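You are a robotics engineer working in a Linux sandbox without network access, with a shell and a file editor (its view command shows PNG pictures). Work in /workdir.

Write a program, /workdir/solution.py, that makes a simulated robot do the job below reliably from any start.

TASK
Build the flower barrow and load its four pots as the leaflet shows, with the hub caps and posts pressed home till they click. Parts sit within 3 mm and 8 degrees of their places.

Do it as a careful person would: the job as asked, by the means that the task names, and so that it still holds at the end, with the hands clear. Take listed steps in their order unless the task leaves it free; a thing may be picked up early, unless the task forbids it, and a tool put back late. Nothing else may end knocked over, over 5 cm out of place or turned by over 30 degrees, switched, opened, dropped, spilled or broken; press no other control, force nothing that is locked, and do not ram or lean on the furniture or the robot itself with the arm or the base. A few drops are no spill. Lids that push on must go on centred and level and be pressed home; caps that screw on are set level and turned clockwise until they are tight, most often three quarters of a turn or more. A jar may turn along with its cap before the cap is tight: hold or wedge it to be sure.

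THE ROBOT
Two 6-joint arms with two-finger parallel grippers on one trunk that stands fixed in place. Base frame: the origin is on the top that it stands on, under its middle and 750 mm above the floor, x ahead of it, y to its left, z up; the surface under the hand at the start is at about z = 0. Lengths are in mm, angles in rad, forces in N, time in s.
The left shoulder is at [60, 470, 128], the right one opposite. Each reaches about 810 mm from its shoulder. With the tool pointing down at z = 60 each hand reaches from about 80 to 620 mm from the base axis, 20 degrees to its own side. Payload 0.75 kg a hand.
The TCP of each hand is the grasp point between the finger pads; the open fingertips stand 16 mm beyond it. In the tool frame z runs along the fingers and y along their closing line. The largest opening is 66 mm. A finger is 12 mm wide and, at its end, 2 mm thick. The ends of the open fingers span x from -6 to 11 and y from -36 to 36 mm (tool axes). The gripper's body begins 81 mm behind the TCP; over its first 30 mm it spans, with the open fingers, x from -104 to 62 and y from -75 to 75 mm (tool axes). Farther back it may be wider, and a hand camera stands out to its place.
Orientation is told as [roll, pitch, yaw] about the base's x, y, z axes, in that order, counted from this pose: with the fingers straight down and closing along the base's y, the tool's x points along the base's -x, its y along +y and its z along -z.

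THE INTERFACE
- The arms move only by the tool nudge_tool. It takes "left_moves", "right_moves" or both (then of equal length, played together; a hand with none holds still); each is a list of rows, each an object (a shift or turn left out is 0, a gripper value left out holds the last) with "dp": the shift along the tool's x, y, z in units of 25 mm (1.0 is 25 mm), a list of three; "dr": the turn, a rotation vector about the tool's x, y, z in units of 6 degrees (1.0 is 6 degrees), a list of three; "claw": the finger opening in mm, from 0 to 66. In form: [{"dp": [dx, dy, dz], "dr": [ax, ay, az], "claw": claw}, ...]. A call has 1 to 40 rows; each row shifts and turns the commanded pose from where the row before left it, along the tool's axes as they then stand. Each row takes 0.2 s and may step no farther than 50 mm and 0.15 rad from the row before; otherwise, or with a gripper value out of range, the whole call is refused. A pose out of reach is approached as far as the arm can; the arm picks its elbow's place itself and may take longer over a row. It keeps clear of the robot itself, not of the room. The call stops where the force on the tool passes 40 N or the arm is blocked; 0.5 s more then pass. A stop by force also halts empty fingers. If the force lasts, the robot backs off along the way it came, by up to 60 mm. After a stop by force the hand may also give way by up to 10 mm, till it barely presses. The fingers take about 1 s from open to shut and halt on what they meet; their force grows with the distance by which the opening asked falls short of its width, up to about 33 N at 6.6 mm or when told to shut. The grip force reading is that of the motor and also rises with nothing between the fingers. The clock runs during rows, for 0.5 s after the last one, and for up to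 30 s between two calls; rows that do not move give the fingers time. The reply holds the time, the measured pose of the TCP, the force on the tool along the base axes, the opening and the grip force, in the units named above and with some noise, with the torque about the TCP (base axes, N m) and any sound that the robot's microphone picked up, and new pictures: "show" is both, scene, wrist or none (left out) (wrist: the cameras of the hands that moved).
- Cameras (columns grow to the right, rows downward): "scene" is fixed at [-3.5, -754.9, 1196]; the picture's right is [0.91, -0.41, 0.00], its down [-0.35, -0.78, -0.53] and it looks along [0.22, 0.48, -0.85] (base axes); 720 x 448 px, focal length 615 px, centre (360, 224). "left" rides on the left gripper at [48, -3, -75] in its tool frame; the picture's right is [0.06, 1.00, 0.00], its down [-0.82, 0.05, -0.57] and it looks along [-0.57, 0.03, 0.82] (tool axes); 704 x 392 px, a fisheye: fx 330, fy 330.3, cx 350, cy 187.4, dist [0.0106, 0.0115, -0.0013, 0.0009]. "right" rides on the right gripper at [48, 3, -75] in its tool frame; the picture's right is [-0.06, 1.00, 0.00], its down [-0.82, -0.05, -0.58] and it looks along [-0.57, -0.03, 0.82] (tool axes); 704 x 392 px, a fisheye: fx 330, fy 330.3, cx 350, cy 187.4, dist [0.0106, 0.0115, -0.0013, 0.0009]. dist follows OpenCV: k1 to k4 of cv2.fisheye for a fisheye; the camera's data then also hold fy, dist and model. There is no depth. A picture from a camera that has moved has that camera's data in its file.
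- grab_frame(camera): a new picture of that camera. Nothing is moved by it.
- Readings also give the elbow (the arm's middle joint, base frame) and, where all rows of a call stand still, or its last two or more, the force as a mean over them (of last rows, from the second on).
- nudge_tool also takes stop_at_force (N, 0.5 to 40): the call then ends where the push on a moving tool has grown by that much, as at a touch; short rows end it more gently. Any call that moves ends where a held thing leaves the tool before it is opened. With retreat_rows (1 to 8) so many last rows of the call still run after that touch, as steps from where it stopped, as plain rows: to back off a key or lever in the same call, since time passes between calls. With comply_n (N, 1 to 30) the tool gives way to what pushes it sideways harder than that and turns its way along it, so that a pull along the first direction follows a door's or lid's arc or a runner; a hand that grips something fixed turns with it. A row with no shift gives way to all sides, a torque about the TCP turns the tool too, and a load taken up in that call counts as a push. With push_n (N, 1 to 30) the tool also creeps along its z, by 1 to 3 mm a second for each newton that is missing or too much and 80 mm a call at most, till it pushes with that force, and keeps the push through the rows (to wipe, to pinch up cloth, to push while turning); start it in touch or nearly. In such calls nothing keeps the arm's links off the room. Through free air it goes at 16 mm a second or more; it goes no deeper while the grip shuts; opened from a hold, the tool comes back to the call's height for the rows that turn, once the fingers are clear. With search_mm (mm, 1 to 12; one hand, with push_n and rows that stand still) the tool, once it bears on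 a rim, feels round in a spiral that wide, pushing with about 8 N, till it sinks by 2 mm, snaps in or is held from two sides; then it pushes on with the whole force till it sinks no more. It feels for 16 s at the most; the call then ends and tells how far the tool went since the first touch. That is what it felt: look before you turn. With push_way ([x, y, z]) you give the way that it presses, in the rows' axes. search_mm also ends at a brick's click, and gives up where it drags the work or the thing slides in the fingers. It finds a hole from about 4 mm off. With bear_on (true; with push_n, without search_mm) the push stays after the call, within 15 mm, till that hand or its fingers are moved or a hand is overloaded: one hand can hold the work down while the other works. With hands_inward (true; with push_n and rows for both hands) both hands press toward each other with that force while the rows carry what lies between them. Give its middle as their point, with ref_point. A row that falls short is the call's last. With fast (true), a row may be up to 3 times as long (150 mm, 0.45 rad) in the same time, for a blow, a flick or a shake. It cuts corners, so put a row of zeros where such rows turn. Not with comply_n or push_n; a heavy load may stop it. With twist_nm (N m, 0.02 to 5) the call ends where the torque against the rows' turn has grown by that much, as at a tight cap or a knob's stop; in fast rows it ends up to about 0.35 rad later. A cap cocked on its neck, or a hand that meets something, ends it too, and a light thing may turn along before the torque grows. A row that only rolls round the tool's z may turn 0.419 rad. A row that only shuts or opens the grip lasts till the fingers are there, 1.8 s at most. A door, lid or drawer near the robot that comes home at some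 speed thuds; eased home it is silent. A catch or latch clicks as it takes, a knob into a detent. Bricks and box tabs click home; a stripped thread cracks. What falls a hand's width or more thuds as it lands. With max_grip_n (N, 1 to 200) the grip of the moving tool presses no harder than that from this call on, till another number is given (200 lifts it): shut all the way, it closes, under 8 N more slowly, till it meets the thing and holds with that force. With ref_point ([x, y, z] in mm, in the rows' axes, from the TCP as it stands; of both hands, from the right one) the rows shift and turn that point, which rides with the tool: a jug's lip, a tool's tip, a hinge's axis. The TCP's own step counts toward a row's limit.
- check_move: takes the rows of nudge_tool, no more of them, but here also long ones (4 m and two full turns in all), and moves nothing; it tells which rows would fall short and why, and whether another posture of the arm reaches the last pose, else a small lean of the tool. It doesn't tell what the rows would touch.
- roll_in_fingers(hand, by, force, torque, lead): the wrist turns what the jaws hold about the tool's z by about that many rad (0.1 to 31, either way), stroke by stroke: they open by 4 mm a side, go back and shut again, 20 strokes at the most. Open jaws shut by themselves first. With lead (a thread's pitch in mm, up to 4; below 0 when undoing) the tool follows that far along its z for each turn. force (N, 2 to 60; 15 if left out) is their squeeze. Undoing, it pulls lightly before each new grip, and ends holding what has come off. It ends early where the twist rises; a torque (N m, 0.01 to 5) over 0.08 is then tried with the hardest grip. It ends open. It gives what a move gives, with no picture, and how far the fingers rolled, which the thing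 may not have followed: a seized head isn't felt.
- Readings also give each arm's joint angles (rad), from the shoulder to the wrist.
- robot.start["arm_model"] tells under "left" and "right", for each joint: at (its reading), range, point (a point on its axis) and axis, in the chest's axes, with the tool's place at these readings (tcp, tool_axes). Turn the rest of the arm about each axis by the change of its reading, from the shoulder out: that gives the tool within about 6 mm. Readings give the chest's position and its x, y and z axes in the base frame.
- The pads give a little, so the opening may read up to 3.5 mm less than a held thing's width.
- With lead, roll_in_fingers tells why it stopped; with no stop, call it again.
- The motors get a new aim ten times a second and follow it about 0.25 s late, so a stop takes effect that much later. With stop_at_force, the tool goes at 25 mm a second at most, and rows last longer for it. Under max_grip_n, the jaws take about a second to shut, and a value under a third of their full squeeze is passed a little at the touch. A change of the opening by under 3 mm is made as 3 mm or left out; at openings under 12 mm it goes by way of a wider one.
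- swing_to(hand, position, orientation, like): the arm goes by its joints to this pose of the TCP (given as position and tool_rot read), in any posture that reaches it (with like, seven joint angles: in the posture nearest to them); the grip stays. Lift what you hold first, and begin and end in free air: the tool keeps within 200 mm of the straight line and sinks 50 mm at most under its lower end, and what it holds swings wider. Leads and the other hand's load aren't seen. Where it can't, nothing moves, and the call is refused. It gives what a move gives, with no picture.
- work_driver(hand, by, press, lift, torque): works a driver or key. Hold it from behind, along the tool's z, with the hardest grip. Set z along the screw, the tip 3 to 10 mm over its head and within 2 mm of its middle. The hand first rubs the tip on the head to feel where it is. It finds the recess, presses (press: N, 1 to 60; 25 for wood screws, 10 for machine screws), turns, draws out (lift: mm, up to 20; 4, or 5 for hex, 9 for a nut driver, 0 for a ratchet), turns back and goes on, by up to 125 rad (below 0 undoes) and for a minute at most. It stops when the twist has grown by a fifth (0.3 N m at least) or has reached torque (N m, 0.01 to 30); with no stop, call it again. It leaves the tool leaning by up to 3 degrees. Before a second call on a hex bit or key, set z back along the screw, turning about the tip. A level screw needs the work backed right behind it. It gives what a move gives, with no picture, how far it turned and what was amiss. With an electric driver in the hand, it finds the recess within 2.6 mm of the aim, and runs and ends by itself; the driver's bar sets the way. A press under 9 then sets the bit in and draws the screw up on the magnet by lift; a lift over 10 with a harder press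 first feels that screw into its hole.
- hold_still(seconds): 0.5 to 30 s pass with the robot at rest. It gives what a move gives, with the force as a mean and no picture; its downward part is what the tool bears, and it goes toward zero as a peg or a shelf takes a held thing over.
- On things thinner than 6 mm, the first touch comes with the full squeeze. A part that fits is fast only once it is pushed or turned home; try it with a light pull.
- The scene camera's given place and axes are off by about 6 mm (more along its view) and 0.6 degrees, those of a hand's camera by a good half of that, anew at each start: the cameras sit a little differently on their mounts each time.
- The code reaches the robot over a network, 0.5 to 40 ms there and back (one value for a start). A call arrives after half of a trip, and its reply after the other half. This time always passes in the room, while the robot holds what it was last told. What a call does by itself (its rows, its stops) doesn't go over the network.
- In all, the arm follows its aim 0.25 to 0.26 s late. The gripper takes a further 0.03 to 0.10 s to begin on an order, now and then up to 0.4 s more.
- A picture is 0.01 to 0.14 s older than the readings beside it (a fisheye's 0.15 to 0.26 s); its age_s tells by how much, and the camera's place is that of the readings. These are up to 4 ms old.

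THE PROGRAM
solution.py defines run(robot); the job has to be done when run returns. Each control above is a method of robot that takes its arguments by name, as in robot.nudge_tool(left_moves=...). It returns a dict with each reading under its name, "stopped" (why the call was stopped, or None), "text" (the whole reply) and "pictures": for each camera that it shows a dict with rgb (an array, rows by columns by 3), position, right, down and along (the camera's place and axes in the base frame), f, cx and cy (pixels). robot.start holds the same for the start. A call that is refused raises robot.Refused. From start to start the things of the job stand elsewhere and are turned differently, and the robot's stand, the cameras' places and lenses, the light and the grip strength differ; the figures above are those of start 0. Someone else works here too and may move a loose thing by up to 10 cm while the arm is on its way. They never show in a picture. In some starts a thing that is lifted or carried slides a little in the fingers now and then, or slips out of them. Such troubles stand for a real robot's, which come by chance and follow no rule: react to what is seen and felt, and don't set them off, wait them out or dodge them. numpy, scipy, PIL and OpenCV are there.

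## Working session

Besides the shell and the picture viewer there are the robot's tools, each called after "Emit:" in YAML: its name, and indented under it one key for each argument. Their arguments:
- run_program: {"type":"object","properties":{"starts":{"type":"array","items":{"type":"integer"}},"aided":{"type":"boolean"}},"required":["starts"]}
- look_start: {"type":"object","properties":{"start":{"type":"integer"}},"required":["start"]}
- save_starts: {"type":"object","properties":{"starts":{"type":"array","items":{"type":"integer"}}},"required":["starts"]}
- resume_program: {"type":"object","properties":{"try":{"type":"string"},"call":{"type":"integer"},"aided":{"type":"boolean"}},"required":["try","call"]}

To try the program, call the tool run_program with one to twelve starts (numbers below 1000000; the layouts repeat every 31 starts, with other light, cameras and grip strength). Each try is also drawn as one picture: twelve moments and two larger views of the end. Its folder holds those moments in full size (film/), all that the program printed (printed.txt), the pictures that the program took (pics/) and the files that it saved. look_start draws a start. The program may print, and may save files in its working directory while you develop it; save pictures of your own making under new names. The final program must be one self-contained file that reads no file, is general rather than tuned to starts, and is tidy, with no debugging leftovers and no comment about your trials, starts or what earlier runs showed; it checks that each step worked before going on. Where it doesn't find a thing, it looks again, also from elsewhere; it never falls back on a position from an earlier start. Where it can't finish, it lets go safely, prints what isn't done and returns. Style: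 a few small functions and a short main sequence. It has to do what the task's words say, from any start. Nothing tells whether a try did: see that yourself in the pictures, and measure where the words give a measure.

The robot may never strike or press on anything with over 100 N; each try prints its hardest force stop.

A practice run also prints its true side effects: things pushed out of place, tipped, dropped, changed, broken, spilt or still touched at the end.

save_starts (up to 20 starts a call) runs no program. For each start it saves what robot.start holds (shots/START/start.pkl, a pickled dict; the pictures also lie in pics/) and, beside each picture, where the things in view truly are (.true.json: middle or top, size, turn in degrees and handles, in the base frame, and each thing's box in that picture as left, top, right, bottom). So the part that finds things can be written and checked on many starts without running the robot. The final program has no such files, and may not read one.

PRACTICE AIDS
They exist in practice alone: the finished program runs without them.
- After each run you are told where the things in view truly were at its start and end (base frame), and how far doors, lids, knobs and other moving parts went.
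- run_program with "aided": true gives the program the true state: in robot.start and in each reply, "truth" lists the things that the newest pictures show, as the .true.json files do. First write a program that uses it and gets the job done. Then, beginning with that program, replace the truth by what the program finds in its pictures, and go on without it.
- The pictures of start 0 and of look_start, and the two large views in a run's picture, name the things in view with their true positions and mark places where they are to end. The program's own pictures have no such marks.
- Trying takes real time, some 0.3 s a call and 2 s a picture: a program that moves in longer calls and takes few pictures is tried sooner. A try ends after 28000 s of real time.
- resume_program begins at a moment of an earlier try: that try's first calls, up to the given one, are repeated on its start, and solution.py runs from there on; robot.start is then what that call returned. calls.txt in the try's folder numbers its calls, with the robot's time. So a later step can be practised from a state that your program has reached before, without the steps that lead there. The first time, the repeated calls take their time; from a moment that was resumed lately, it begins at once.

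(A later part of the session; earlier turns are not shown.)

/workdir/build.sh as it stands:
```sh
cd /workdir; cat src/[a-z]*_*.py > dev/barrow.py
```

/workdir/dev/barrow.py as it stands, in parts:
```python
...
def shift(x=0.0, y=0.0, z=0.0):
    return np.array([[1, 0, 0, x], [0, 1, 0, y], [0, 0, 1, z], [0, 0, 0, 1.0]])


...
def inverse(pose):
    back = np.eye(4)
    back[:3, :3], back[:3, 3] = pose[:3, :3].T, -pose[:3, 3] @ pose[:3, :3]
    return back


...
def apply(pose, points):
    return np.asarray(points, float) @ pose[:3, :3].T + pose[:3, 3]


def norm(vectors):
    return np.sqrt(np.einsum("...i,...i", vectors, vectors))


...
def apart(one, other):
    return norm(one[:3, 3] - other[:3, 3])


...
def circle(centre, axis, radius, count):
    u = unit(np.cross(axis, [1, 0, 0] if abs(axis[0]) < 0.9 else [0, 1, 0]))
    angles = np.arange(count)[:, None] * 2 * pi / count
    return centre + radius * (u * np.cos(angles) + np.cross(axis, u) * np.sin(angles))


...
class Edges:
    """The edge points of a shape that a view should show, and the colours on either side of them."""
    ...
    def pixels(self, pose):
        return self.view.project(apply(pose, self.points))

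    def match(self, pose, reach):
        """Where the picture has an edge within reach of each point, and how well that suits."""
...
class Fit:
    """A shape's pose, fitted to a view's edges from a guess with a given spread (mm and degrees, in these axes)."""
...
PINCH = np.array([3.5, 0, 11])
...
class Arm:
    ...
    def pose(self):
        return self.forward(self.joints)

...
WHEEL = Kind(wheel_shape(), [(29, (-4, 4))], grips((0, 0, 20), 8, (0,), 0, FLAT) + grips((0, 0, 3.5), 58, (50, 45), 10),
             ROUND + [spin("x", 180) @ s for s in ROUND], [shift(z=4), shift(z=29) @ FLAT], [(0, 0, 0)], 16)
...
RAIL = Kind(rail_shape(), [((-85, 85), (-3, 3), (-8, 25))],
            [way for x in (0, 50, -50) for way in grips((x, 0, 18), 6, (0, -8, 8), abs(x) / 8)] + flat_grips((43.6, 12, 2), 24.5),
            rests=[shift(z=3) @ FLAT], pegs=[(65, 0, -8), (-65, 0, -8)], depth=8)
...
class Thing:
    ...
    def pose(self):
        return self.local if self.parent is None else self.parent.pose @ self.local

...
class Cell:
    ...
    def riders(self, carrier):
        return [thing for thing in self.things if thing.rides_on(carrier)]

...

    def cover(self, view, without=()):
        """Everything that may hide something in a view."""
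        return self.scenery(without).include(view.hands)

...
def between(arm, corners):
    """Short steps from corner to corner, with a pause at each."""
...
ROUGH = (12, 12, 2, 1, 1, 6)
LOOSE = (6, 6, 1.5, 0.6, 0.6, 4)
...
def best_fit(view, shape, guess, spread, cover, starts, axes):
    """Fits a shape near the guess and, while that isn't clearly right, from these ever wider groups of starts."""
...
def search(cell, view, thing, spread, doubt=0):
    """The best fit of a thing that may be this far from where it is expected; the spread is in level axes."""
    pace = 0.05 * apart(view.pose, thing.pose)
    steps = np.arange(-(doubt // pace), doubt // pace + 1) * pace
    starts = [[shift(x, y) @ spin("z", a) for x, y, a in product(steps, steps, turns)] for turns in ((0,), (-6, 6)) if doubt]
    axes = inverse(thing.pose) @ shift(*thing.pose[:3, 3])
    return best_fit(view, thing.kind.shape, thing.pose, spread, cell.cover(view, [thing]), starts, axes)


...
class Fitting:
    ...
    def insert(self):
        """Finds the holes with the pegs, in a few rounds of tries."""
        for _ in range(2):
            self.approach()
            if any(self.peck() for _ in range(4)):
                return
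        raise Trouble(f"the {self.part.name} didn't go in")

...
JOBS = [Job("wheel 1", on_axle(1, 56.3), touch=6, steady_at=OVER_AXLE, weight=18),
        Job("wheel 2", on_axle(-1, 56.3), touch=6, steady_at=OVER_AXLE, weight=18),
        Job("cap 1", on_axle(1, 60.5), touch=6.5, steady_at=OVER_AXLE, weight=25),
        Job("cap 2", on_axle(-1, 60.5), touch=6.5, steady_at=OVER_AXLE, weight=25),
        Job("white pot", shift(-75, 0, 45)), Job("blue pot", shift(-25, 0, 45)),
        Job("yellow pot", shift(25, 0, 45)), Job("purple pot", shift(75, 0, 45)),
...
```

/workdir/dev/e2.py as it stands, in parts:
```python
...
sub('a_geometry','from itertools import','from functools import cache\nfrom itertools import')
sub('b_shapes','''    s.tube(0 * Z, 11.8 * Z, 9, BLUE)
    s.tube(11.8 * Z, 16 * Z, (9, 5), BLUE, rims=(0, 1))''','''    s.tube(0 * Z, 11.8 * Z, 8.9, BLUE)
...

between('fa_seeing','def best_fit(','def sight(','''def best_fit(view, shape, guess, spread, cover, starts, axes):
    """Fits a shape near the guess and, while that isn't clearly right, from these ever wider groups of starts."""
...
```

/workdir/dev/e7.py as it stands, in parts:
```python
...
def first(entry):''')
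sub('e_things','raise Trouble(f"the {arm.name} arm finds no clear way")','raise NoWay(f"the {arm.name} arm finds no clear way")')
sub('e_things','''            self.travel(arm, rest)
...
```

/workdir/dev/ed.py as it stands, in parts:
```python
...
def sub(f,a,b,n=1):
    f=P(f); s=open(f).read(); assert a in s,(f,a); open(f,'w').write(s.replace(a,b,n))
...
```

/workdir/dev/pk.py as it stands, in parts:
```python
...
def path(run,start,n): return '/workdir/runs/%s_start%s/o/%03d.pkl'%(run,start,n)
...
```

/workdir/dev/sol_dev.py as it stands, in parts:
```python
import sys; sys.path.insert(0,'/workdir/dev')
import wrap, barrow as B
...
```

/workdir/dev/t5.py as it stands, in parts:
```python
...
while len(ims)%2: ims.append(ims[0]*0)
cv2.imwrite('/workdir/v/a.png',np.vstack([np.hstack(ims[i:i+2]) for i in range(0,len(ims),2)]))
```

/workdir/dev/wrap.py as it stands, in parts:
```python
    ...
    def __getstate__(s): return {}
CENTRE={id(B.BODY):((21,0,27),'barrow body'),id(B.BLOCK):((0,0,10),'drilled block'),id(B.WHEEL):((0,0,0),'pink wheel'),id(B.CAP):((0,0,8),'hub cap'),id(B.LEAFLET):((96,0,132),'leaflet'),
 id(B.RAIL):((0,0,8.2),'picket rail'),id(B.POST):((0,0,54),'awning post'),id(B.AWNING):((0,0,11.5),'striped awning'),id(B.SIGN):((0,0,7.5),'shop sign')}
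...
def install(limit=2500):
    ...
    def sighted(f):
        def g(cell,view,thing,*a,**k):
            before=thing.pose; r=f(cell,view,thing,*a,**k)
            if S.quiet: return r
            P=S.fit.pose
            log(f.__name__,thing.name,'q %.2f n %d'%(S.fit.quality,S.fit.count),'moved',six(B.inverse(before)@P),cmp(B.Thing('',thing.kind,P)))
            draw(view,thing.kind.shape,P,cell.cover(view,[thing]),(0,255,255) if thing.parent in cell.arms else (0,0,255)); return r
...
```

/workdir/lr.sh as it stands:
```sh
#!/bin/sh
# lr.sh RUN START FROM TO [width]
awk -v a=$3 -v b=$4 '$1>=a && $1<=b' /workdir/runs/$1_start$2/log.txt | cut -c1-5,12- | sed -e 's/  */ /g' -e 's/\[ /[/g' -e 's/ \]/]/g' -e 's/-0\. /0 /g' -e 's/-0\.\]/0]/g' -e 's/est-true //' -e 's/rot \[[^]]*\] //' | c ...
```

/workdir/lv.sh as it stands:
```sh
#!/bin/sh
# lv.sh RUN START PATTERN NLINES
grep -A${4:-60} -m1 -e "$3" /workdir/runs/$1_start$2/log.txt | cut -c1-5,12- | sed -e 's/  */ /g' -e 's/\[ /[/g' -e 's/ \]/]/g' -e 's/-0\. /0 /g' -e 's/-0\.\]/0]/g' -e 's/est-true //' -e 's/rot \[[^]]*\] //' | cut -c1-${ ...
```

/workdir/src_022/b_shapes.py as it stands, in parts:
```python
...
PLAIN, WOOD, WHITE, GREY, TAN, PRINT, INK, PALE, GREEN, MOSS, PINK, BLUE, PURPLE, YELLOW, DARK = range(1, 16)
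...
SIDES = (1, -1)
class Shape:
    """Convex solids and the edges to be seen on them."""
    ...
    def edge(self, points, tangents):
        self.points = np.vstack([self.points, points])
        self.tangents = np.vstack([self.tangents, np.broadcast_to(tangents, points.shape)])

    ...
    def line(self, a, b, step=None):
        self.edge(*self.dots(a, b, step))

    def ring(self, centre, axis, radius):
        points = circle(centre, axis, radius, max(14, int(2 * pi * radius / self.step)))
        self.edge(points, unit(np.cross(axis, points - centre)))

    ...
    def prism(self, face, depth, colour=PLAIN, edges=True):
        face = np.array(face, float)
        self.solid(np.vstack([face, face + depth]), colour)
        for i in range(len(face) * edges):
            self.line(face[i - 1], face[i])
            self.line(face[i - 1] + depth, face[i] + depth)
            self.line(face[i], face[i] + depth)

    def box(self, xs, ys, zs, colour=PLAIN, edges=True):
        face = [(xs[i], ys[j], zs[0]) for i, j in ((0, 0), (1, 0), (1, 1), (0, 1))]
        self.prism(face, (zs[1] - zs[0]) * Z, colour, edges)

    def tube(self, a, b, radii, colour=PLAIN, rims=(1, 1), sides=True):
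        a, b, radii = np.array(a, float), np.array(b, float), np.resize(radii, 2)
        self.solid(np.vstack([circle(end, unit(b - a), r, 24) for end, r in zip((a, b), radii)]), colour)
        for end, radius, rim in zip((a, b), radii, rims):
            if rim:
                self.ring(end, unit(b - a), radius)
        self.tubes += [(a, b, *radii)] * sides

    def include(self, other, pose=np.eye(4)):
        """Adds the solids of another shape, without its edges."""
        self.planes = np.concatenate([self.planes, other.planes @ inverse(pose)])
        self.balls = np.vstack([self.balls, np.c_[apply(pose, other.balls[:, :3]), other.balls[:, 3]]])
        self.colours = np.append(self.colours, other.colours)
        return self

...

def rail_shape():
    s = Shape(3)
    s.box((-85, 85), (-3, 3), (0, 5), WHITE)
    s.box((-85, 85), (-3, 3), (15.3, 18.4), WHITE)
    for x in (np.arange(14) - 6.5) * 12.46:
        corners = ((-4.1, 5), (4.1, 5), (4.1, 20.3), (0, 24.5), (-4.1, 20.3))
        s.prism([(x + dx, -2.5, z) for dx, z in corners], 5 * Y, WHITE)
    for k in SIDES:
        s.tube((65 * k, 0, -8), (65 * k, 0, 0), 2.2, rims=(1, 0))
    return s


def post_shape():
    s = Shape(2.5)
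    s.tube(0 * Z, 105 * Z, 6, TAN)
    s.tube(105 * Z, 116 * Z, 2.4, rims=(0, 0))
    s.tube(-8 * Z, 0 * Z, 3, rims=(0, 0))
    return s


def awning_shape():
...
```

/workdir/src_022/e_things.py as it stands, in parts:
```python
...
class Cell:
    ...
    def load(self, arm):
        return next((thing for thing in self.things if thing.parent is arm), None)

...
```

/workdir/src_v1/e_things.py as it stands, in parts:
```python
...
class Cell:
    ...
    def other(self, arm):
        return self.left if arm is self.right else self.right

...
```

```bash
cd /workdir
./lr.sh 022 18 593 625 125 | grep -vE "relax|claw|LOOK|^ *[0-9]+ look" | head -42; echo; ./lv.sh 022 20 "JOB awning" 90 125 | grep -vE "relax|claw|LOOK|^ *[0-9]+ look" | sed -n 12,48p
```

```text
 593 move r 7 to [251.6 -6.5 198.4] err [0.3 -0.5 -1.1] F [-1.5 -6.3 -3.4] w 58.4 
 593 -> approach None offsets [-0.5 -0.4 39.6] [-0.5 1.1 40.2]
 593 peck
 594 move r 2 to [251.6 -6.5 179.4] err [-1.2 1.3 -2.3] F [1.3 6.5 1.3] w 58.4 
 595 move r 1 to [251.6 -6.5 175.9] err [-0.6 -0.4 -0.6] F [1.2 6.4 -0.3] w 58.4 
 596 move r 1 to [251.6 -6.5 172.9] err [0.6 -1.2 -2.1] F [-1. -4.2 -2.5] w 58.4 
 597 sight_load awning q 0.83 n 294 moved [0 0. -0.1 0.1 -0.2 0] [[4.7 -4.4 0.9] yaw 0.3 tilt 0.3/1]
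 597 search body q 0.00 n 0 moved [0. 0. 0. 0 0. 0.] [[5.1 -2.8 1.3] yaw 0.1 tilt 0.1/0]
 597 search body q 0.00 n 0 moved [0. 0. 0. 0 0. 0.] [[5.1 -2.8 1.3] yaw 0.1 tilt 0.1/0]
 597 -> look None offsets [-1. 0.8 13.] [-1. 0.3 13.2]
 598 move r 1 to [251.5 -6.4 171.] err [-0.5 1.1 0.6] F [1.3 5.3 0.4] w 58.4 
 599 move r 1 to [251.5 -6.4 171.] err [0.2 -1.7 -0.6] F [-0.3 -2.7 -1.5] w 58.4 
 600 move r 1 to [251.5 -6.4 171.] err [0. -1. 0.1] F [0.8 3.2 -0.8] w 58.4 
 601 move r 1 to [251.5 -6.4 171.] err [0.2 1.1 1.2] F [2.2 6.8 0.9] w 58.4 
 602 !! None heard: pop, pop
 602 move r 5 to [251.5 -6.4 166.5] err [-1.2 -1.2 -5.6] F [0. 1.5 1.3] w 58.4 push [0. 0. -7.]
 602 offsets [0.7 1.7 3.9] [0.7 1.3 3.] mateF [0.8 0.1 -0.4]
 603 sight_load awning q 0.81 n 290 moved [-0.2 0. 0 0. 1. 0] [[4.6 -3.8 0.9] yaw 0.2 tilt 1.2/2]
 603 search body q 0.00 n 0 moved [0. 0. 0. 0 0. 0.] [[5.1 -2.8 1.3] yaw 0.1 tilt 0.1/0]
 603 search body q 0.00 n 0 moved [0. 0. 0. 0 0. 0.] [[5.1 -2.8 1.3] yaw 0.1 tilt 0.1/0]
 603 -> look None offsets [0.8 1.8 1.6] [0.8 1.5 4.7]
 603 -> peck True offsets [0.8 1.8 1.6] [0.8 1.5 4.7]
 603 push_home
 604 PUSH r 18 moved [2.8 1.7 -2.8] F [-1.5 1.9 19.3]
 604 offsets [-1.3 0.1 -2.5] [-1.3 -1.6 3.2] mateF [0.8 0.2 -0.3]
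 605 sight_load awning q 0.78 n 282 moved [0.3 0.1 0.4 0.3 -2. -0.1] [[5.4 -4.2 0.5] yaw 0.4 tilt 0.6/0]
 605 search body q 0.00 n 0 moved [0. 0. 0. 0 0. 0.] [[5.1 -2.8 1.3] yaw 0.1 tilt 0.1/0]
 605 search body q 0.00 n 0 moved [0. 0. 0. 0 0. 0.] [[5.1 -2.8 1.3] yaw 0.1 tilt 0.1/0]
 605 -> look None offsets [-1.3 -0.1 1.6] [-1.3 -1.3 -0.1]
 606 PUSH r 23 moved [-0.3 0 -14.] F [-0.4 0.9 13.2]
 606 offsets [-1.1 0.5 -12.4] [-1. -1.6 -14.2] mateF [0.7 0.3 -0.7]
 607 sight_load awning q 0.28 n 96 moved [-4.2 0.1 15.3 -0.2 11.4 0.1] [[7.1 -4.9 -6.2] yaw 0.9 tilt 10.7/3]
 607 search body q 0.00 n 0 moved [0. 0. 0. 0 0. 0.] [[5.1 -2.8 1.3] yaw 0.1 tilt 0.1/0]
 607 search body q 0.00 n 0 moved [0. 0. 0. 0 0. 0.] [[5.1 -2.8 1.3] yaw 0.1 tilt 0.1/0]
 607 TROUBLE the awning lies askew in the fingers
 607 back_out
 608 !! None heard: snap
 609 move r 10 to [251.8 -6.5 175.6] err [0.2 0.7 -0.6] F [-0.7 -3.8 -3.1] w 54.7 
 609 -> back_out None offsets [-0.4 0.6 19.5] [-0.4 -2. 16.3]
 609 recover
 614 move r 2 to [240.6 -2.3 224.2] err [0.8 -0.4 2.7] F [-2. -7.2 -4.6] w 54.7 
 615 move r 15 to [246.5 -420. 279.] err [-0.9 -1.4 3.1] F [1.8 0.8 1.9] w 54.7 

 619 move r 25 to [245.8 -33.1 209.9] err [-0.7 0 -1.9] F [-0.7 -3.6 -2.4] w 58.6 
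 620 sight_load awning q 0.81 n 285 moved [0.1 -0.1 0.1 -0.2 0. 0.1] [[1.8 1.1 0.8] yaw 0.8 tilt 0.4/0]
 620 search body q 0.76 n 19 moved [0.3 -0.1 -0.1 0 0. -0.5] [[1.1 0.8 -0.1] yaw 0.4 tilt 0.0/0]
 621 move r 7 to [244.3 41.8 196.8] err [-0.8 0.5 -2.5] F [-0.7 -7.6 -3.4] w 58.6 
 621 -> approach None offsets [0.7 -0.8 39.2] [0.7 -0.3 37.9]
 621 peck
 622 move r 2 to [244.3 41.8 177.8] err [0 0.2 -3.4] F [1.5 7.7 2.2] w 58.6 
 623 move r 1 to [244.3 41.8 174.3] err [-0.5 0 -1.4] F [1.5 8.5 0.] w 58.6 
 624 move r 1 to [244.3 41.8 171.3] err [1.1 0.1 1.2] F [-0.2 1.4 -0.9] w 58.6 
 625 sight_load awning q 0.84 n 295 moved [0.1 0.1 -0.1 0.2 -0.1 0] [[1.1 1. 1.] yaw 0.1 tilt 0.3/0]
 625 search body q 0.00 n 0 moved [0. 0. 0. 0 0. 0.] [[1.1 0.8 -0.1] yaw 0.4 tilt 0.0/0]
 625 search body q 0.00 n 0 moved [0. 0. 0. 0 0. 0.] [[1.1 0.8 -0.1] yaw 0.4 tilt 0.0/0]
 625 -> look None offsets [-1. -0.6 16.2] [-1. 0.3 16.9]
 626 move r 1 to [244.4 41.8 169.4] err [-1.2 0.2 -0.5] F [2. 6.5 1.] w 58.6 
 627 move r 1 to [244.4 41.8 169.4] err [0.6 -0.4 -0.8] F [2.1 7.7 1.1] w 58.6 
 628 move r 5 to [244.4 41.8 164.9] err [-0.2 -0.6 -7.] F [1.2 0.8 1.4] w 58.6 push [0. 0. -7.]
 628 offsets [0.2 0.7 2.9] [0.2 0.5 1.1] mateF [1.1 -0.1 1.3]
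 629 sight_load awning q 0.85 n 296 moved [-0.1 0 0 0. 0.1 0] [[0.9 1.2 0.2] yaw 0.4 tilt 0.8/1]
 629 search body q 0.00 n 0 moved [0. 0. 0. 0 0. 0.] [[1.1 0.8 -0.1] yaw 0.4 tilt 0.0/0]
 629 search body q 0.00 n 0 moved [0. 0. 0. 0 0. 0.] [[1.1 0.8 -0.1] yaw 0.4 tilt 0.0/0]
 629 -> look None offsets [0.1 0.8 2.2] [0.1 0.6 1.2]
 629 -> peck True offsets [0.1 0.8 2.2] [0.1 0.6 1.2]
 629 push_home
 630 PUSH r 4 moved [0.1 0 -0.1] F [0. -2.7 3.3]
 630 offsets [0. 0.6 2.1] [0. 0.8 1.1] mateF [0.1 -0.1 0.2]
 631 sight_load awning q 0.86 n 298 moved [0. 0 0. 0 0.1 0.] [[0.9 1.1 0.1] yaw 0.3 tilt 0.9/1]
 631 search body q 0.00 n 0 moved [0. 0. 0. 0 0. 0.] [[1.1 0.8 -0.1] yaw 0.4 tilt 0.0/0]
 631 search body q 0.00 n 0 moved [0. 0. 0. 0 0. 0.] [[1.1 0.8 -0.1] yaw 0.4 tilt 0.0/0]
 631 -> look None offsets [0.1 0.6 2.1] [0.1 0.8 1.2]
 632 PUSH r 7 moved [0.2 0.2 -0.1] F [-1.4 1.4 8.5]
 632 offsets [0 0.7 2.2] [0 0.5 0.9] mateF [1. 0.1 0.3]
 633 sight_load awning q 0.84 n 296 moved [-0.1 0. 0 0. 0.1 0] [[1.1 1.3 0] yaw 0.4 tilt 0.6/0]
 633 search body q 0.00 n 0 moved [0. 0. 0. 0 0. 0.] [[1.1 0.8 -0.1] yaw 0.4 tilt 0.0/0]
 633 search body q 0.00 n 0 moved [0. 0. 0. 0 0. 0.] [[1.1 0.8 -0.1] yaw 0.4 tilt 0.0/0]
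 633 -> look None offsets [-0.1 0.7 2.] [-0.1 0.5 1.]
 634 PUSH r 10 moved [0.1 0.3 0.] F [0.6 3. 13.8]
 634 offsets [-0.2 0.4 2.1] [-0.2 0.1 1.] mateF [0.4 -0.6 0.]
```

```bash
cd /workdir; for f in $(grep -l "heard: pop" runs/*/log.txt); do echo $f $(grep -E "heard|=== JOB" $f | sed -e 's/  */ /g' | awk '{ if ($0 ~ /JOB/) printf "[%s%s] ", $5, ($6=="real"?"":$6); else {i=index($0,"heard:"); printf "%s:%s ", $1, substr($0,i+7,10)} }' | sed 's/.*\[rail1\]//' | cut -c1-420); done | head -20; grep -h -i "pop" runs/022_start18/calls.txt | head -3; tail -5 runs/022_start18/printed.txt | cut -c1-600
```

```text
runs/011_start16/log.txt [post1] 90:snap [post2] 122:snap [awning] 157:pop 159:snap [sign]
runs/022_start18/log.txt [rail2] [post1] 485:snap 488:pop 489:snap [post2] 520:snap [awning] [awning] [awning] 570:thud|stopp [awning] 602:pop, pop 608:snap [awning] [awning] [sign] [sign] [sign] [sign] [sign] [sign] [sign]
END | jobs 12 failed ['awning', 'sign'] calls 745 looks 166 t 1584 real 1486 cpu 65
pecks WWCCWBYPrRRPPA
troubles ["408:rail 1 isn't home", "538:body isn't where it was", "550:body isn't where it was", "564:body isn't where it was", '570:right arm was stopped in row 6 (right hand): t', '607:awning lies askew in the fingers', "645:body isn't where it was", "657:body isn't where it was", "687:left arm can't reach its goal", "697:left arm can't reach its goal", "705:left arm can't reach its goal", "713:left arm can't reach its goal"]
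```

```bash
cd /workdir; ./lr.sh 022 18 483 490 135 | grep -vE "claw|LOOK|^ *[0-9]+ look|search|sight"; ./lr.sh 011 16 155 161 135 | head -20; ls runs/022_start18/film | head -20; cat > dev/tr.py <<'E'
import sys,pickle
run,s,name=sys.argv[1:4]
for n in sys.argv[4:]:
    d=pickle.load(open(f'/workdir/runs/{run}_start{s}/o/{int(n):03d}.pkl','rb'))
    print(n,d['call'],[(x['centre'],x['yaw'],x.get('tilt')) for x in d['truth'] if name in x['name']])
E
python dev/tr.py 022 18 "awning post" 120 137 138 139 140 141 142 160 | cut -c1-150
```

```text
 483 PUSH l 18 moved [1.1 -1. -21.2] F [2.2 -3.1 13.1]
 483 offsets [-1.5 1.1 -19.3] mateF [0. -1.9 14.7]
 484 -> look None offsets [4.2 -0.9 -14.5]
 485 !! None heard: snap
 485 PUSH l 23 moved [1.5 -0.5 -25.1] F [1. -0.4 20.3]
 485 offsets [1.6 0.4 -39.7] mateF [-0.8 -1.8 16.3]
 486 -> look None offsets [2.4 -1. -31.8]
 486 -> push_home None offsets [2.4 -1. -31.8]
 487 relax l moved [-0.3 -0.3 0.] F [0.7 0.7 -2.1] 
 487 withdraw left 17.6
 488 !! None heard: pop
 489 !! None heard: snap
 489 move l 5 to [356.8 -37.6 97.7] err [0.2 -0.2 -1.6] F [0.2 -0.3 -2.1] w 17.5 
 490 move l 4 to [353.7 -34.4 135.6] err [-0.5 -0.3 -0.8] F [0.8 -0.1 -1.7] w 17.5 
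 155 move r 1 to [227.9 0.8 172.9] err [-0.4 -0.2 -2.] F [0.4 -0.1 0.4] w 58.1 
 156 LOOK #39 right
 156 sight_load awning q 0.87 n 368 moved [-0.1 0 0 0 0 0.] [[-2.8 -0.4 0.2] yaw 0.4 tilt 0.6/1]
 156 search body q 0.00 n 0 moved [0. 0. 0. 0. 0. 0.] [[-1.5 -2.9 1.8] yaw 2.5 tilt 0.6/0]
 156 -> look False offsets [-0.3 -0.2 12.8] [-0.3 0.1 12.7]
 157 !! None heard: pop
 157 move r 5 to [228.1 0.8 166.9] err [0.7 -0.2 -4.2] F [0.1 2.5 12.] w 58.1 push [0. 0.1 -7.]
 157 offsets [1. 0 4.5] [1. 0.4 5.]
 158 LOOK #40 right
 158 sight_load awning q 0.87 n 350 moved [-0.6 0 0.2 0 3.3 0.] [[-2.4 -0.2 0.4] yaw 0.4 tilt 3.1/3]
 158 search body q 0.00 n 0 moved [0. 0. 0. 0. 0. 0.] [[-1.5 -2.9 1.8] yaw 2.5 tilt 0.6/0]
 158 -> look False offsets [0.9 -0.1 -1.5] [1.3 0.4 11.4]
 159 !! None heard: snap
 159 move r 3 to [228.1 0.7 173.8] err [-0.5 0.2 0.] F [0.9 4.1 -0.5] w 58.1 
 159 -> peck False offsets [-0.2 0.6 15.7] [-0.2 0.3 16.4]
 159 peck 7 [-0.6 0.6]
 160 LOOK #41 right
 160 sight_load awning q 0.88 n 354 moved [0. 0. 0. 0. 0. 0.] [[-2.8 0 0.7] yaw 0.6 tilt 0.5/0]
 160 search body q 0.00 n 0 moved [0. 0. 0. 0. 0. 0.] [[-2.5 -2.9 1.8] yaw 2.5 tilt 0.6/0]
 160 -> look False offsets [-0.2 0.5 15.8] [-0.2 0.2 16.6]
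00_0s.png
01_53s.png
02_113s.png
03_181s.png
04_256s.png
05_395s.png
06_550s.png
07_847s.png
08_991s.png
09_1161s.png
10_1428s.png
11_1584s.png
120 526 [([144.0, 24.0, 108.0], -121.0, 0), ([352.0, -35.0, 108.0], -30.0, 0)]
137 607 [([144.0, 31.0, 108.0], -123.0, 1), ([350.0, -35.0, 108.0], -32.0, 1)]
138 616 [([144.0, 31.0, 108.0], -123.0, 0), ([350.0, -36.0, 108.0], -33.0, 1)]
139 625 [([144.0, 31.0, 108.0], -123.0, 0), ([350.0, -36.0, 108.0], -33.0, 1)]
140 627 [([144.0, 31.0, 108.0], -123.0, 0), ([350.0, -36.0, 108.0], -33.0, 1)]
141 629 [([144.0, 31.0, 108.0], -123.0, 0), ([350.0, -36.0, 108.0], -33.0, 1)]
142 632 [([144.0, 31.0, 108.0], -123.0, 0), ([350.0, -36.0, 108.0], -33.0, 1)]
160 728 [([144.0, 31.0, 108.0], -123.0, 0), ([350.0, -36.0, 108.0], -33.0, 1)]
```

```bash
cd /workdir; for f in $(grep -l "left the tool" runs/*/log.txt); do echo $(echo $f | cut -d/ -f2) $(grep -E "!!.*left the tool|take_hold" $f | awk '{ if ($0 ~ /take_hold/) {h=$5" "$6; n++} else printf "%s(%s,#%d) ", $1, h, n }') "of $(grep -c take_hold $f)"; done | cut -c1-200 | head -30; echo; for r in 012 019 020 021 022; do echo $r $(ls -d runs/${r}_* | sed 's/.*start//' | tr '\n' ' ') holds $(cat runs/${r}_*/log.txt | grep -c take_hold); done
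```

```text
010_start14 48(,#0) of 0
011_start10 68(,#0) of 0
011_start8 105(,#0) of 0
012_start41 171(wheel 1,#3) of 3
012_start52 70(body [,#1) of 11
022_start13 162(cap 1,#4) 600(awning [,#15) of 16
022_start18 570(awning [,#15) of 18
022_start23 646(awning [,#16) of 17
022_start9 615(awning [-3.5,#15) of 17

012 31 32 33 35 36 38 41 43 45 50 52 55 holds 77
019 1 13 15 17 18 2 20 22 23 5 7 9 holds 126
020 0 holds 0
021 0 holds 0
022 1 13 15 17 18 2 20 22 23 5 7 9 holds 208
```

```bash
cd /workdir; cat dev/ed.py; cat > /tmp/e1.py <<'E'
import sys; sys.path.insert(0,'/workdir/dev')
from ed import *
sub('b_shapes','''    def include(self, other, pose=np.eye(4)):
        """Adds the solids of another shape, without its edges."""
''','''    def include(self, other, pose=np.eye(4), edges=False):
        """Adds the solids of another shape and, if asked, its edges."""
        if edges:
            self.edge(apply(pose, other.points), other.tangents @ pose[:3, :3].T)
            self.tubes = self.tubes + [(apply(pose, a), apply(pose, b), *radii) for a, b, *radii in other.tubes]
''')
between('b_shapes','def rail_shape','def post_shape','''def rail_shape():
    s, pitch = Shape(2.5), 12.46
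    s.box((-85, 85), (-3, 3), (0, 5), WHITE, edges=False)
    s.box((-85, 85), (-3, 3), (15.3, 18.4), WHITE, edges=False)
    top = np.array([(-4.1, 0, 18.4), (-4.1, 0, 20.3), (0, 0, 24.5), (4.1, 0, 20.3), (4.1, 0, 18.4)])
    window = np.array([(4.1, 0, 5), (4.1, 0, 15.3), (pitch - 4.1, 0, 15.3), (pitch - 4.1, 0, 5), (4.1, 0, 5)])
    for x in (np.arange(14) - 6.5) * pitch:
        s.prism(np.vstack([top[1:4], top[::4] - 13.4 * Z]) + (x, -2.5, 0), 5 * Y, WHITE, edges=False)
        for corner in top[1:4] + x * X:
            s.line(corner - 2.5 * Y, corner + 2.5 * Y)
        for k, outline in product(SIDES, (top, window)[:1 + (x < 80)]):
            s.path(outline + (x, 2.5 * k, 0))
    for k in SIDES:
        s.path([(85, 3 * k, 0), (-85, 3 * k, 0), (-85, 3 * k, 18.4), (85, 3 * k, 18.4), (85, 3 * k, 0)])
        s.line((85 * k, -3, 0), (85 * k, 3, 0))
        s.tube((65 * k, 0, -8), (65 * k, 0, 0), 2.2, rims=(1, 0))
    return s


''')
sub('b_shapes','''    def ring(self''','''    def path(self, corners):
        for a, b in zip(corners, corners[1:]):
            self.line(a, b)

    def ring(self''')
sub('e_things','''    def cover(self, view''','''    def figure(self, thing):
        """The shape of a thing with what it carries; fitted parts add their edges, but a rail's are too much alike."""
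        shape, fitted = copy(thing.kind.shape), [job.name for job in self.done]
        for rider in self.riders(thing):
            if not (rider is thing or rider.lost):
                shape.include(rider.kind.shape, inverse(thing.pose) @ rider.pose, rider.name in fitted and rider.kind is not RAIL)
        return shape

    def cover(self, view''')
sub('fa_seeing','best_fit(view, thing.kind.shape, thing.pose, spread, cell.cover(view, [thing]), starts, axes)','best_fit(view, cell.figure(thing), thing.pose, spread, cell.cover(view, cell.riders(thing)), starts, axes)')
E
python /tmp/e1.py; sed -i 's/(top, window)\[:1 + (x < 80)\]/[top] + [window] * bool(x < 80)/' src/b_shapes.py; sh build.sh
cat > dev/looks.py <<'E'
"""index of the saved looks of a run: (start, n, job index, context stack, arm)"""
import os; os.environ['OMP_NUM_THREADS']='1'; os.environ['OPENBLAS_NUM_THREADS']='1'
import glob,re,pk,barrow as B
def index(run):
    out=[]
    for d in sorted(glob.glob(f'/workdir/runs/{run}_start*')):
        s=d.split('start')[-1]; job=None; stack={}
        for l in open(d+'/log.txt'):
            m=re.match(r' *\d+ +[\d.]+ ( *)(.*)',l)
            if not m: continue
            depth,txt=len(m[1])//2,m[2]
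            if txt.startswith('=== JOB'): job=txt[8:].split(' real')[0]
            elif txt.startswith('LOOK'): out.append((s,int(txt.split()[1][1:]),job,[stack.get(k,'') for k in range(depth)]))
            elif txt: stack[depth]=txt.split()[0]
    return out
def load(run,s,n,job):
    cell,arm,view,d=pk.load(pk.path(run,s,n)); names=[j.name for j in B.JOBS]
    cell.done=B.JOBS[:names.index(job)] if job else []
    return cell,arm,view,d
E
cat > dev/t7.py <<'E'
import looks,wrap,numpy as np,time
from barrow import *
from multiprocessing import Pool
def one(e):
    s,n,job,st=e; cell,arm,view,d=looks.load('022',s,n,job); b=cell['body']; b.lost=False
    t=time.process_time(); f=search(cell,view,b,LOOSE,16); t=time.process_time()-t
    done=cell.done; cell.done=[]; g=search(cell,view,b,LOOSE,16)
    return '%2s %3d %-7s %-8s new q%.2f n%3d %s | old q%.2f n%3d %s %.1fs'%(s,n,job,st[-1],f.quality,f.count,wrap.six(inverse(b.pose)@f.pose)[[0,1,2,5]],g.quality,g.count,wrap.six(inverse(b.pose)@g.pose)[[0,1,2,5]],t)
L=[e for e in looks.index('022') if e[2] in('rail 2','post 1','post 2','awning') and e[0]!='15' and (e[3][-1]=='approach' and e[2]=='rail 2' or e[3][-1]=='find' and e[2]=='awning' and e[1]%9==0)]
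with Pool(4) as p: print('\n'.join(p.map(one,L[:40])))
E
cd dev; nproc; python t7.py | cut -c1-130
```

```text
def P(f): return f if f.startswith('/') else '/workdir/'+f if '.' in f else '/workdir/src/'+f+'.py'
def sub(f,a,b,n=1):
    f=P(f); s=open(f).read(); assert a in s,(f,a); open(f,'w').write(s.replace(a,b,n))
def between(f,a,b,new):
    f=P(f); s=open(f).read(); i=s.index(a); j=s.index(b,i+1) if b else len(s); open(f,'w').write(s[:i]+new+s[j:])
2
 1  97 rail 2  approach new q0.72 n322 [ 0.2 -0.5 -0.4 -0.3] | old q0.84 n 57 [ 0.3 -0.7  0.7 -0.1] 0.1s
13  88 rail 2  approach new q0.90 n134 [-0.2 -1.   0.2  0.4] | old q0.92 n 22 [ 0.1 -0.8 -0.8  0.3] 0.0s
13  98 rail 2  approach new q0.81 n112 [ 2.5 -0.3  0.5  0.6] | old q0.72 n 13 [ 2.3 -0.7 -0.   0.7] 0.0s
13 101 rail 2  approach new q0.71 n290 [ 2.3  0.6  1.8 -0.7] | old q0.80 n 48 [ 2.2  0.1  1.1 -0.4] 0.1s
17  91 rail 2  approach new q0.71 n321 [ 0.7  0.7 -0.5  0. ] | old q0.88 n 43 [ 0.7 -0.2  0.6  0. ] 0.1s
17 101 rail 2  approach new q0.70 n296 [-0.1  0.3  0.4 -0.2] | old q0.88 n 42 [-0.3 -0.   0.5 -0. ] 0.1s
18 100 rail 2  approach new q0.88 n139 [ 2.2 -0.1 -2.5 -0.8] | old q0.61 n 22 [-0.3 -0.8 -0.9 -0.2] 0.0s
 2 106 rail 2  approach new q0.85 n127 [ 2.3  1.1 -0.9 -0.7] | old q0.78 n 14 [ 1.6 -0.1 -0.6 -0.4] 0.0s
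 2 109 rail 2  approach new q0.82 n146 [ 0.5  2.9 -1.  -0.7] | old q0.83 n 29 [ 0.3  2.3 -0.6 -0.1] 0.0s
 2 119 rail 2  approach new q0.81 n135 [11.   2.  -2.5 -0.7] | old q0.44 n  8 [ 5.1  1.   0.3 -0.3] 0.2s
 2 123 rail 2  approach new q0.60 n293 [-0.1 -0.7 -0.5 -0.1] | old q0.86 n 64 [-0.2 -1.5 -0.2 -0.1] 0.4s
 2 135 rail 2  approach new q0.75 n185 [ 0.4 -0.1  0.1 -0. ] | old q0.94 n 33 [ 0.7 -0.5  0.2  0.3] 0.0s
20 111 rail 2  approach new q0.90 n158 [ 0.4 -0.5 -0.6 -0.1] | old q0.86 n 38 [-0.3 -0.   0.1  0.1] 0.0s
22 105 rail 2  approach new q0.88 n130 [ 1.2 -1.1 -0.6  1. ] | old q0.94 n 15 [ 1.1  0.1 -0.2  0. ] 0.0s
22 109 rail 2  approach new q0.65 n295 [-1.7  2.9  1.5 -0.3] | old q0.84 n 43 [-2.   2.8  0.8  0.1] 0.4s
23 109 rail 2  approach new q0.63 n287 [ 0.9  0.6  0.7 -0.3] | old q0.74 n 35 [ 0.7 -0.1  0.8 -0.4] 0.4s
 5 124 rail 2  approach new q0.74 n321 [-0.1  1.2  1.1  0.1] | old q0.88 n 58 [-0.3  0.7  0.7 -0.1] 0.1s
 5 138 rail 2  approach new q0.86 n153 [-0.4  0.7  0.5 -0.7] | old q0.92 n 34 [-0.2 -0.5  0.4 -0.4] 0.0s
 7  90 rail 2  approach new q0.86 n134 [-0.1 -0.1  0.   0.1] | old q0.94 n 17 [-0.  -0.6 -0.1  0.2] 0.0s
 7  93 rail 2  approach new q0.67 n308 [ 0.4 -0.1  1.5 -0.2] | old q0.86 n 48 [ 0.1 -0.8  1.1 -0.1] 0.4s
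 7 103 rail 2  approach new q0.71 n329 [-0.2 -0.2  2.  -0.8] | old q0.85 n 64 [-0.3  0.3  0.  -0.1] 0.1s
 7 115 rail 2  approach new q0.83 n120 [ 1.1  0.5 -0.6 -0.1] | old q1.00 n 18 [ 0.7 -0.1 -0.4 -0.2] 0.0s
 7 118 rail 2  approach new q0.65 n303 [-0.5  0.4  0.9 -0.7] | old q0.79 n 41 [-0.5 -0.4  0.7 -0.5] 0.4s
 9  97 rail 2  approach new q0.92 n122 [-0.  -1.3 -0.1 -0.1] | old q0.88 n 14 [ 0.3 -1.5 -0.1  0.3] 0.0s
 9 100 rail 2  approach new q0.70 n300 [-0.5  0.8  0.1 -0.6] | old q0.79 n 38 [-0.3  0.   0.7 -0.4] 0.0s
```

```bash
cd /workdir/dev; cat > t8.py <<'E'
import looks,wrap,pk,sys,cv2,numpy as np
from barrow import *
ims=[]; I={(e[0],e[1]):e for e in looks.index(sys.argv[1])}
for a in sys.argv[3:]:
    s,n=a.split(':'); e=I[s,int(n)]; cell,arm,view,d=looks.load(sys.argv[1],*e[:3]); b=cell[sys.argv[2]]; b.lost=False
    f=search(cell,view,b,LOOSE,16); ed=Edges(view,cell.figure(b),f.pose,cell.cover(view,cell.riders(b))); found,w=ed.match(f.pose,2); px=ed.pixels(f.pose)
    ok=(abs(((px-found)*ed.across).sum(1))<1)&(w>0)
    lo=np.maximum(px.min(0)-10,0).astype(int); hi=(px.max(0)+10).astype(int)
    im=view.picture['rgb'][lo[1]:hi[1],lo[0]:hi[0],::-1]; k=min(740/im.shape[1],480/im.shape[0]); im=cv2.resize(im,None,fx=k,fy=k,interpolation=cv2.INTER_CUBIC)
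    for p,g in zip(px,ok): cv2.circle(im,tuple(((p-lo+.5)*k).astype(int)),1+(not g),(0,255,0) if g else (0,0,255),-1)
    o=np.zeros((480,740,3),np.uint8); o[:im.shape[0],:im.shape[1]]=im[:480,:740]; ims.append(o); print(a,'q %.2f n %d'%(f.quality,f.count))
while len(ims)%2: ims.append(ims[0]*0)
cv2.imwrite('/workdir/v/a.png',np.vstack([np.hstack(ims[i:i+2]) for i in range(0,len(ims),2)]))
E
python t8.py 022 body 2:123 23:109 1:123 1:124
```

```text
2:123 q 0.60 n 293
23:109 q 0.63 n 287
1:123 q 0.66 n 486
1:124 q 0.71 n 628
```

View /workdir/v/a.png

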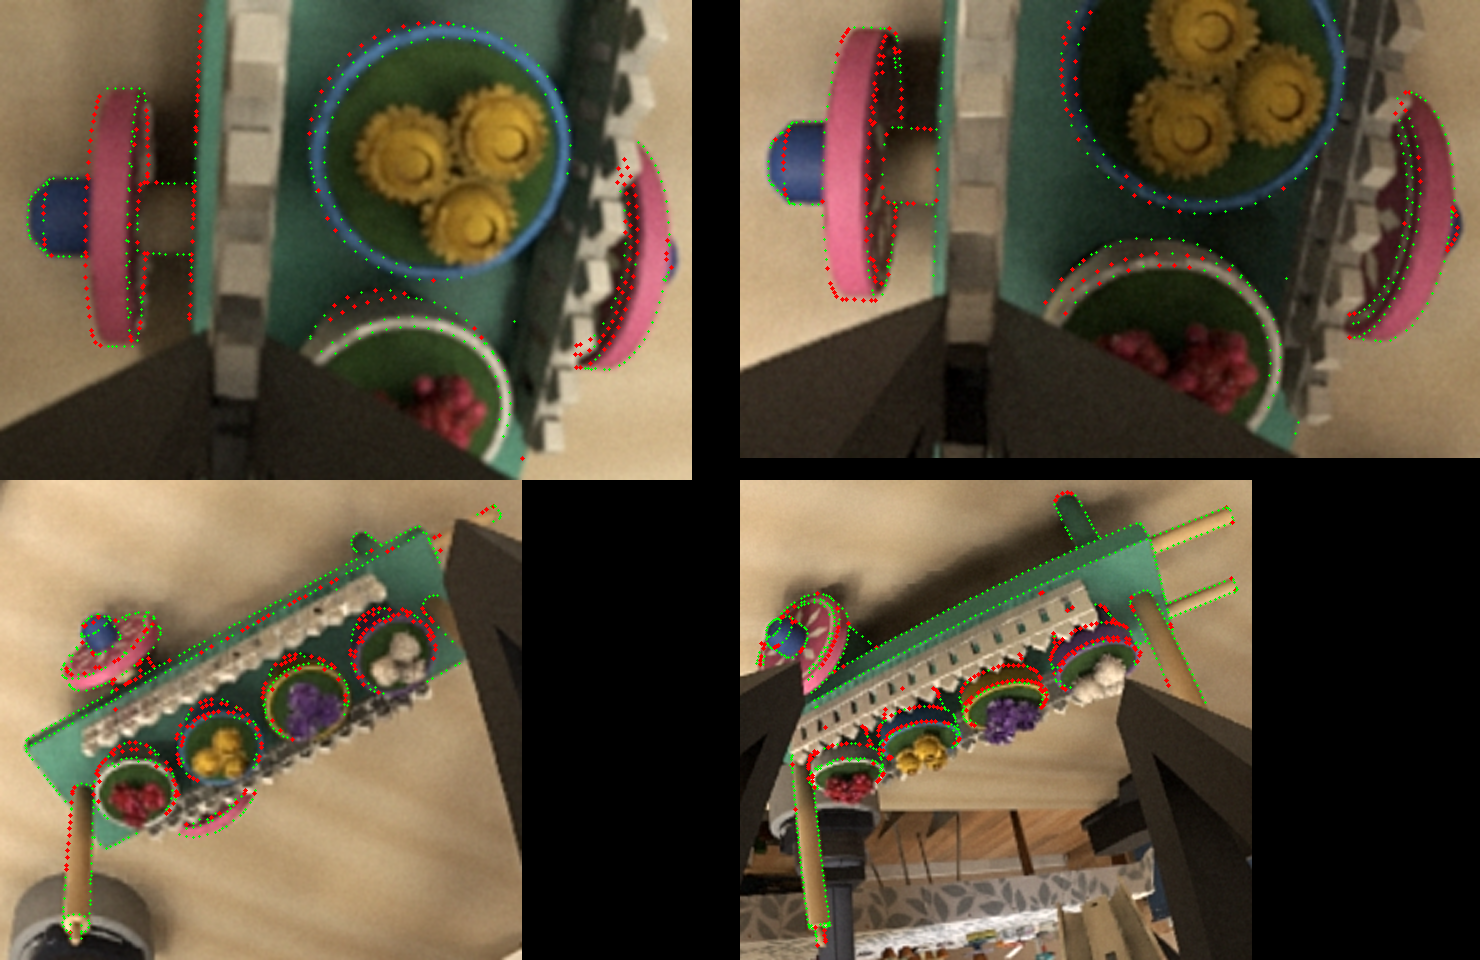

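```bash
cd /workdir; cat > /tmp/e2.py <<'E'
import sys; sys.path.insert(0,'/workdir/dev')
from ed import *
sub('b_shapes','''and, if asked, its edges."""''','''and, if asked, half of its edge points."""''')
sub('b_shapes','self.edge(apply(pose, other.points), other.tangents @ pose[:3, :3].T)','self.edge(apply(pose, other.points[::2]), other.tangents[::2] @ pose[:3, :3].T)')
between('e_things','    def figure','    def cover','''    def figure(self, thing):
        """A thing's shape with what it carries. Fitted parts add edges, but wheels wobble and pickets are too much alike."""
        shape, fitted = copy(thing.kind.shape), [job.name for job in self.done if self[job.name].kind not in (WHEEL, RAIL)]
        for rider in self.riders(thing):
            if not (rider is thing or rider.lost):
                shape.include(rider.kind.shape, inverse(thing.pose) @ rider.pose, rider.name in fitted)
        return shape

''')
E
python /tmp/e2.py; sh build.sh; cat > dev/t9.py <<'E'
import looks,wrap,numpy as np,time
from barrow import *
from multiprocessing import Pool
def one(e):
    s,n,job,st=e; cell,arm,view,d=looks.load('022',s,n,job); b=cell['body']; p=cell[job]
    f=search(cell,view,b,ROUGH,10); view.pose=b.pose@inverse(f.pose)@view.pose
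    tb=[x for x in d['truth'] if 'barrow body' in x['name']][0]; eb=apply(b.pose,(21,0,27))-tb['centre']
    tr=min([x for x in d['truth'] if 'picket' in x['name']],key=lambda x:norm(x['centre']-p.pose[:3,3]))
    out=[]; cover=cell.cover(view,[p]); axes=inverse(p.local)@shift(*PINCH)
    for dx in range(-16,17,4):
        g=Fit(view,p.kind.shape,p.pose@shift(dx),(5,.2,2,.5,4,.2),cover,(8,5,3,2),axes); e=(apply(g.pose,(0,0,8.2))-tr['centre']-eb)@p.pose[:3,:3]
        out.append((g.quality,g.count,e))
    out.sort(key=lambda o:-o[0]**2*o[1]); o=out[0]; r=next((x for x in out if abs(x[2][0]-o[2][0])>3),o)
    e0=(apply(p.pose,(0,0,8.2))-tr['centre']-eb)@p.pose[:3,:3]
    return '%2s %3d %s body q%.2f n%d e0 %s best q%.2f n%d %s next q%.2f x%.0f d%.0f'%(s,n,job[-1],f.quality,f.count,e0,o[0],o[1],o[2],r[0],r[2][0],apart(view.pose,p.pose))
L=[e for e in looks.index('022') if e[2] in('rail 1','rail 2') and 'witness' in e[3]]; L=[e for e in L if e[0]!='15']+[e for e in L if e[0]=='15'][::5]
with Pool(2) as p: print('\n'.join(p.map(one,L)))
E
cd dev; python t9.py | cut -c1-130
```

```text
 1  83 1 body q0.82 n386 e0 [-4.2  0.5  3.2] best q0.47 n234 [-1.1  0.5  3.5] next q0.45 x-20 d282
 1  98 2 body q0.75 n347 e0 [ 0.3 -0.5  0.9] best q0.60 n291 [ 0.1 -0.5  0.9] next q0.54 x8 d317
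13  82 1 body q0.82 n444 e0 [-1.9  1.1 -4.8] best q0.44 n229 [ 0.2  1.  -5.7] next q0.43 x-13 d265
13  89 2 body q0.76 n277 e0 [0.9 0.9 2.8] best q0.52 n269 [0.1 0.8 0.9] next q0.49 x5 d263
13 102 2 body q0.78 n292 e0 [-3.6  1.2  2.4] best q0.53 n268 [-19.7   1.2   1.6] next q0.50 x-7 d252
17  85 1 body q0.85 n466 e0 [ 2.8  0.8 -5.3] best q0.48 n231 [ 7.6  0.8 -5.7] next q0.47 x1 d325
17  92 2 body q0.83 n354 e0 [-2.8  0.1  1.6] best q0.54 n279 [-10.9  -0.    1. ] next q0.53 x-4 d275
17 102 2 body q0.83 n373 e0 [-4.7 -0.3 -3.2] best q0.58 n279 [-5.3 -0.1  0.3] next q0.59 x7 d309
18  83 1 body q0.88 n466 e0 [-4.2  1.4 -3.2] best q0.43 n223 [ 3.9  1.4 -4.3] next q0.42 x-21 d288
18 101 2 body q0.85 n450 e0 [ 4.  -0.5 -1.6] best q0.59 n304 [ 0.5 -0.5  0.4] next q0.58 x4 d284
 2  90 1 body q0.81 n337 e0 [3.9 0.3 2.9] best q0.52 n250 [0.2 0.3 1.4] next q0.51 x8 d302
 2 110 2 body q0.85 n438 e0 [16.2 -0.4 -3.9] best q0.49 n253 [-0.3 -0.4 -3.5] next q0.46 x11 d281
 2 124 2 body q0.84 n397 e0 [-5.3 -0.6 -3.5] best q0.55 n291 [ 2.2 -0.6 -0.8] next q0.54 x11 d265
 2 136 2 body q0.66 n272 e0 [-0.2  0.1  2.4] best q0.52 n270 [-8.1  0.   0.7] next q0.51 x4 d287
20  93 1 body q0.74 n354 e0 [-2.1 -0.5 -4.4] best q0.42 n203 [-4.5 -0.6 -3.9] next q0.41 x-9 d311
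20 112 2 body q0.81 n434 e0 [-0.7  0.9  1.5] best q0.52 n272 [10.4  0.9  0.8] next q0.49 x-0 d259
22  97 1 body q0.80 n412 e0 [-3.7  0.5  3. ] best q0.52 n260 [-14.4   0.5   1.2] next q0.52 x-3 d315
22 110 2 body q0.79 n340 e0 [-0.6 -0.6  1.6] best q0.58 n278 [ 0.1 -0.6  0.6] next q0.55 x-8 d298
23  95 1 body q0.89 n420 e0 [ 2.4  0.3 -4.7] best q0.54 n263 [14.3  0.3 -3.9] next q0.52 x18 d320
23 110 2 body q0.79 n409 e0 [ 2.7 -0.   7. ] best q0.40 n201 [-1.2 -0.   4.7] next q0.37 x15 d292
 5  92 1 body q0.79 n346 e0 [ 0.3  0.7 -2.5] best q0.53 n273 [-3.4  0.8 -0.6] next q0.51 x1 d270
 5 102 1 body q0.81 n375 e0 [ 1.  -0.1 -2.4] best q0.53 n267 [ 1.4 -0.2  0.2] next q0.49 x-3 d244
 5 125 2 body q0.85 n350 e0 [ 0.4 -0.3 -2.3] best q0.53 n270 [-7.6 -0.6  1. ] next q0.51 x5 d286
 5 139 2 body q0.84 n384 e0 [3.  0.8 0.4] best q0.61 n296 [-0.8  0.8  1.2] next q0.55 x-13 d317
 7  84 1 body q0.84 n431 e0 [2.5 0.  1.9] best q0.59 n291 [0.1 0.  0.6] next q0.53 x7 d309
 7  94 2 body q0.84 n343 e0 [3.6 0.3 4.6] best q0.50 n251 [0.2 0.3 2.6] next q0.44 x-4 d285
 7 104 2 body q0.81 n374 e0 [ 7.6 -0.3 -1.8] best q0.58 n296 [ 6.8 -0.2  0.7] next q0.57 x2 d302
 7 119 2 body q0.79 n344 e0 [3.  0.6 0.8] best q0.60 n287 [0.6 0.6 0.1] next q0.54 x-5 d316
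 9  86 1 body q0.84 n473 e0 [0.  0.6 5.4] best q0.48 n235 [-0.3  0.5  5.1] next q0.47 x9 d267
 9 101 2 body q0.77 n237 e0 [-4.1 -0.1 -2.2] best q0.60 n327 [ 0.9 -0.1  0.5] next q0.57 x-4 d247
15 105 1 body q0.73 n302 e0 [13.9 -0.1  2.2] best q0.50 n184 [ 5.5 -0.1  1.5] next q0.52 x26 d311
15 161 1 body q0.70 n363 e0 [22.4 -0.4  4.3] best q0.40 n186 [18.3 -0.4  3.5] next q0.38 x31 d278
15 228 2 body q0.67 n279 e0 [14.  -0.2  0. ] best q0.51 n243 [ 3.2 -0.1 -0.7] next q0.48 x-1 d280
```

```bash
cd /workdir/dev; cat > t10.py <<'E'
import looks,wrap,pk,sys,cv2,numpy as np
from barrow import *
ims=[]; I={(e[0],e[1]):e for e in looks.index(sys.argv[1])}
for a in sys.argv[2:]:
    s,n=a.split(':'); e=I[s,int(n)]; cell,arm,view,d=looks.load(sys.argv[1],*e[:3]); b=cell[e[2]]
    ed=Edges(view,b.kind.shape,b.pose,cell.cover(view,[b])); px=ed.pixels(b.pose)
    c=int(np.median(px[:,0])); im=view.picture['rgb'][0:230,c-30:c+30,::-1]; im=cv2.resize(im,None,fx=4,fy=4,interpolation=cv2.INTER_CUBIC); im2=im.copy()
    for p in px: cv2.circle(im2,tuple(((p-(c-30,0)+.5)*4).astype(int)),1,(0,0,255),-1)
    ims+=[im,im2]
cv2.imwrite('/workdir/v/a.png',np.hstack(ims))
E
python t10.py 022 1:82 7:83 9:85
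```

```text
(no output)
```

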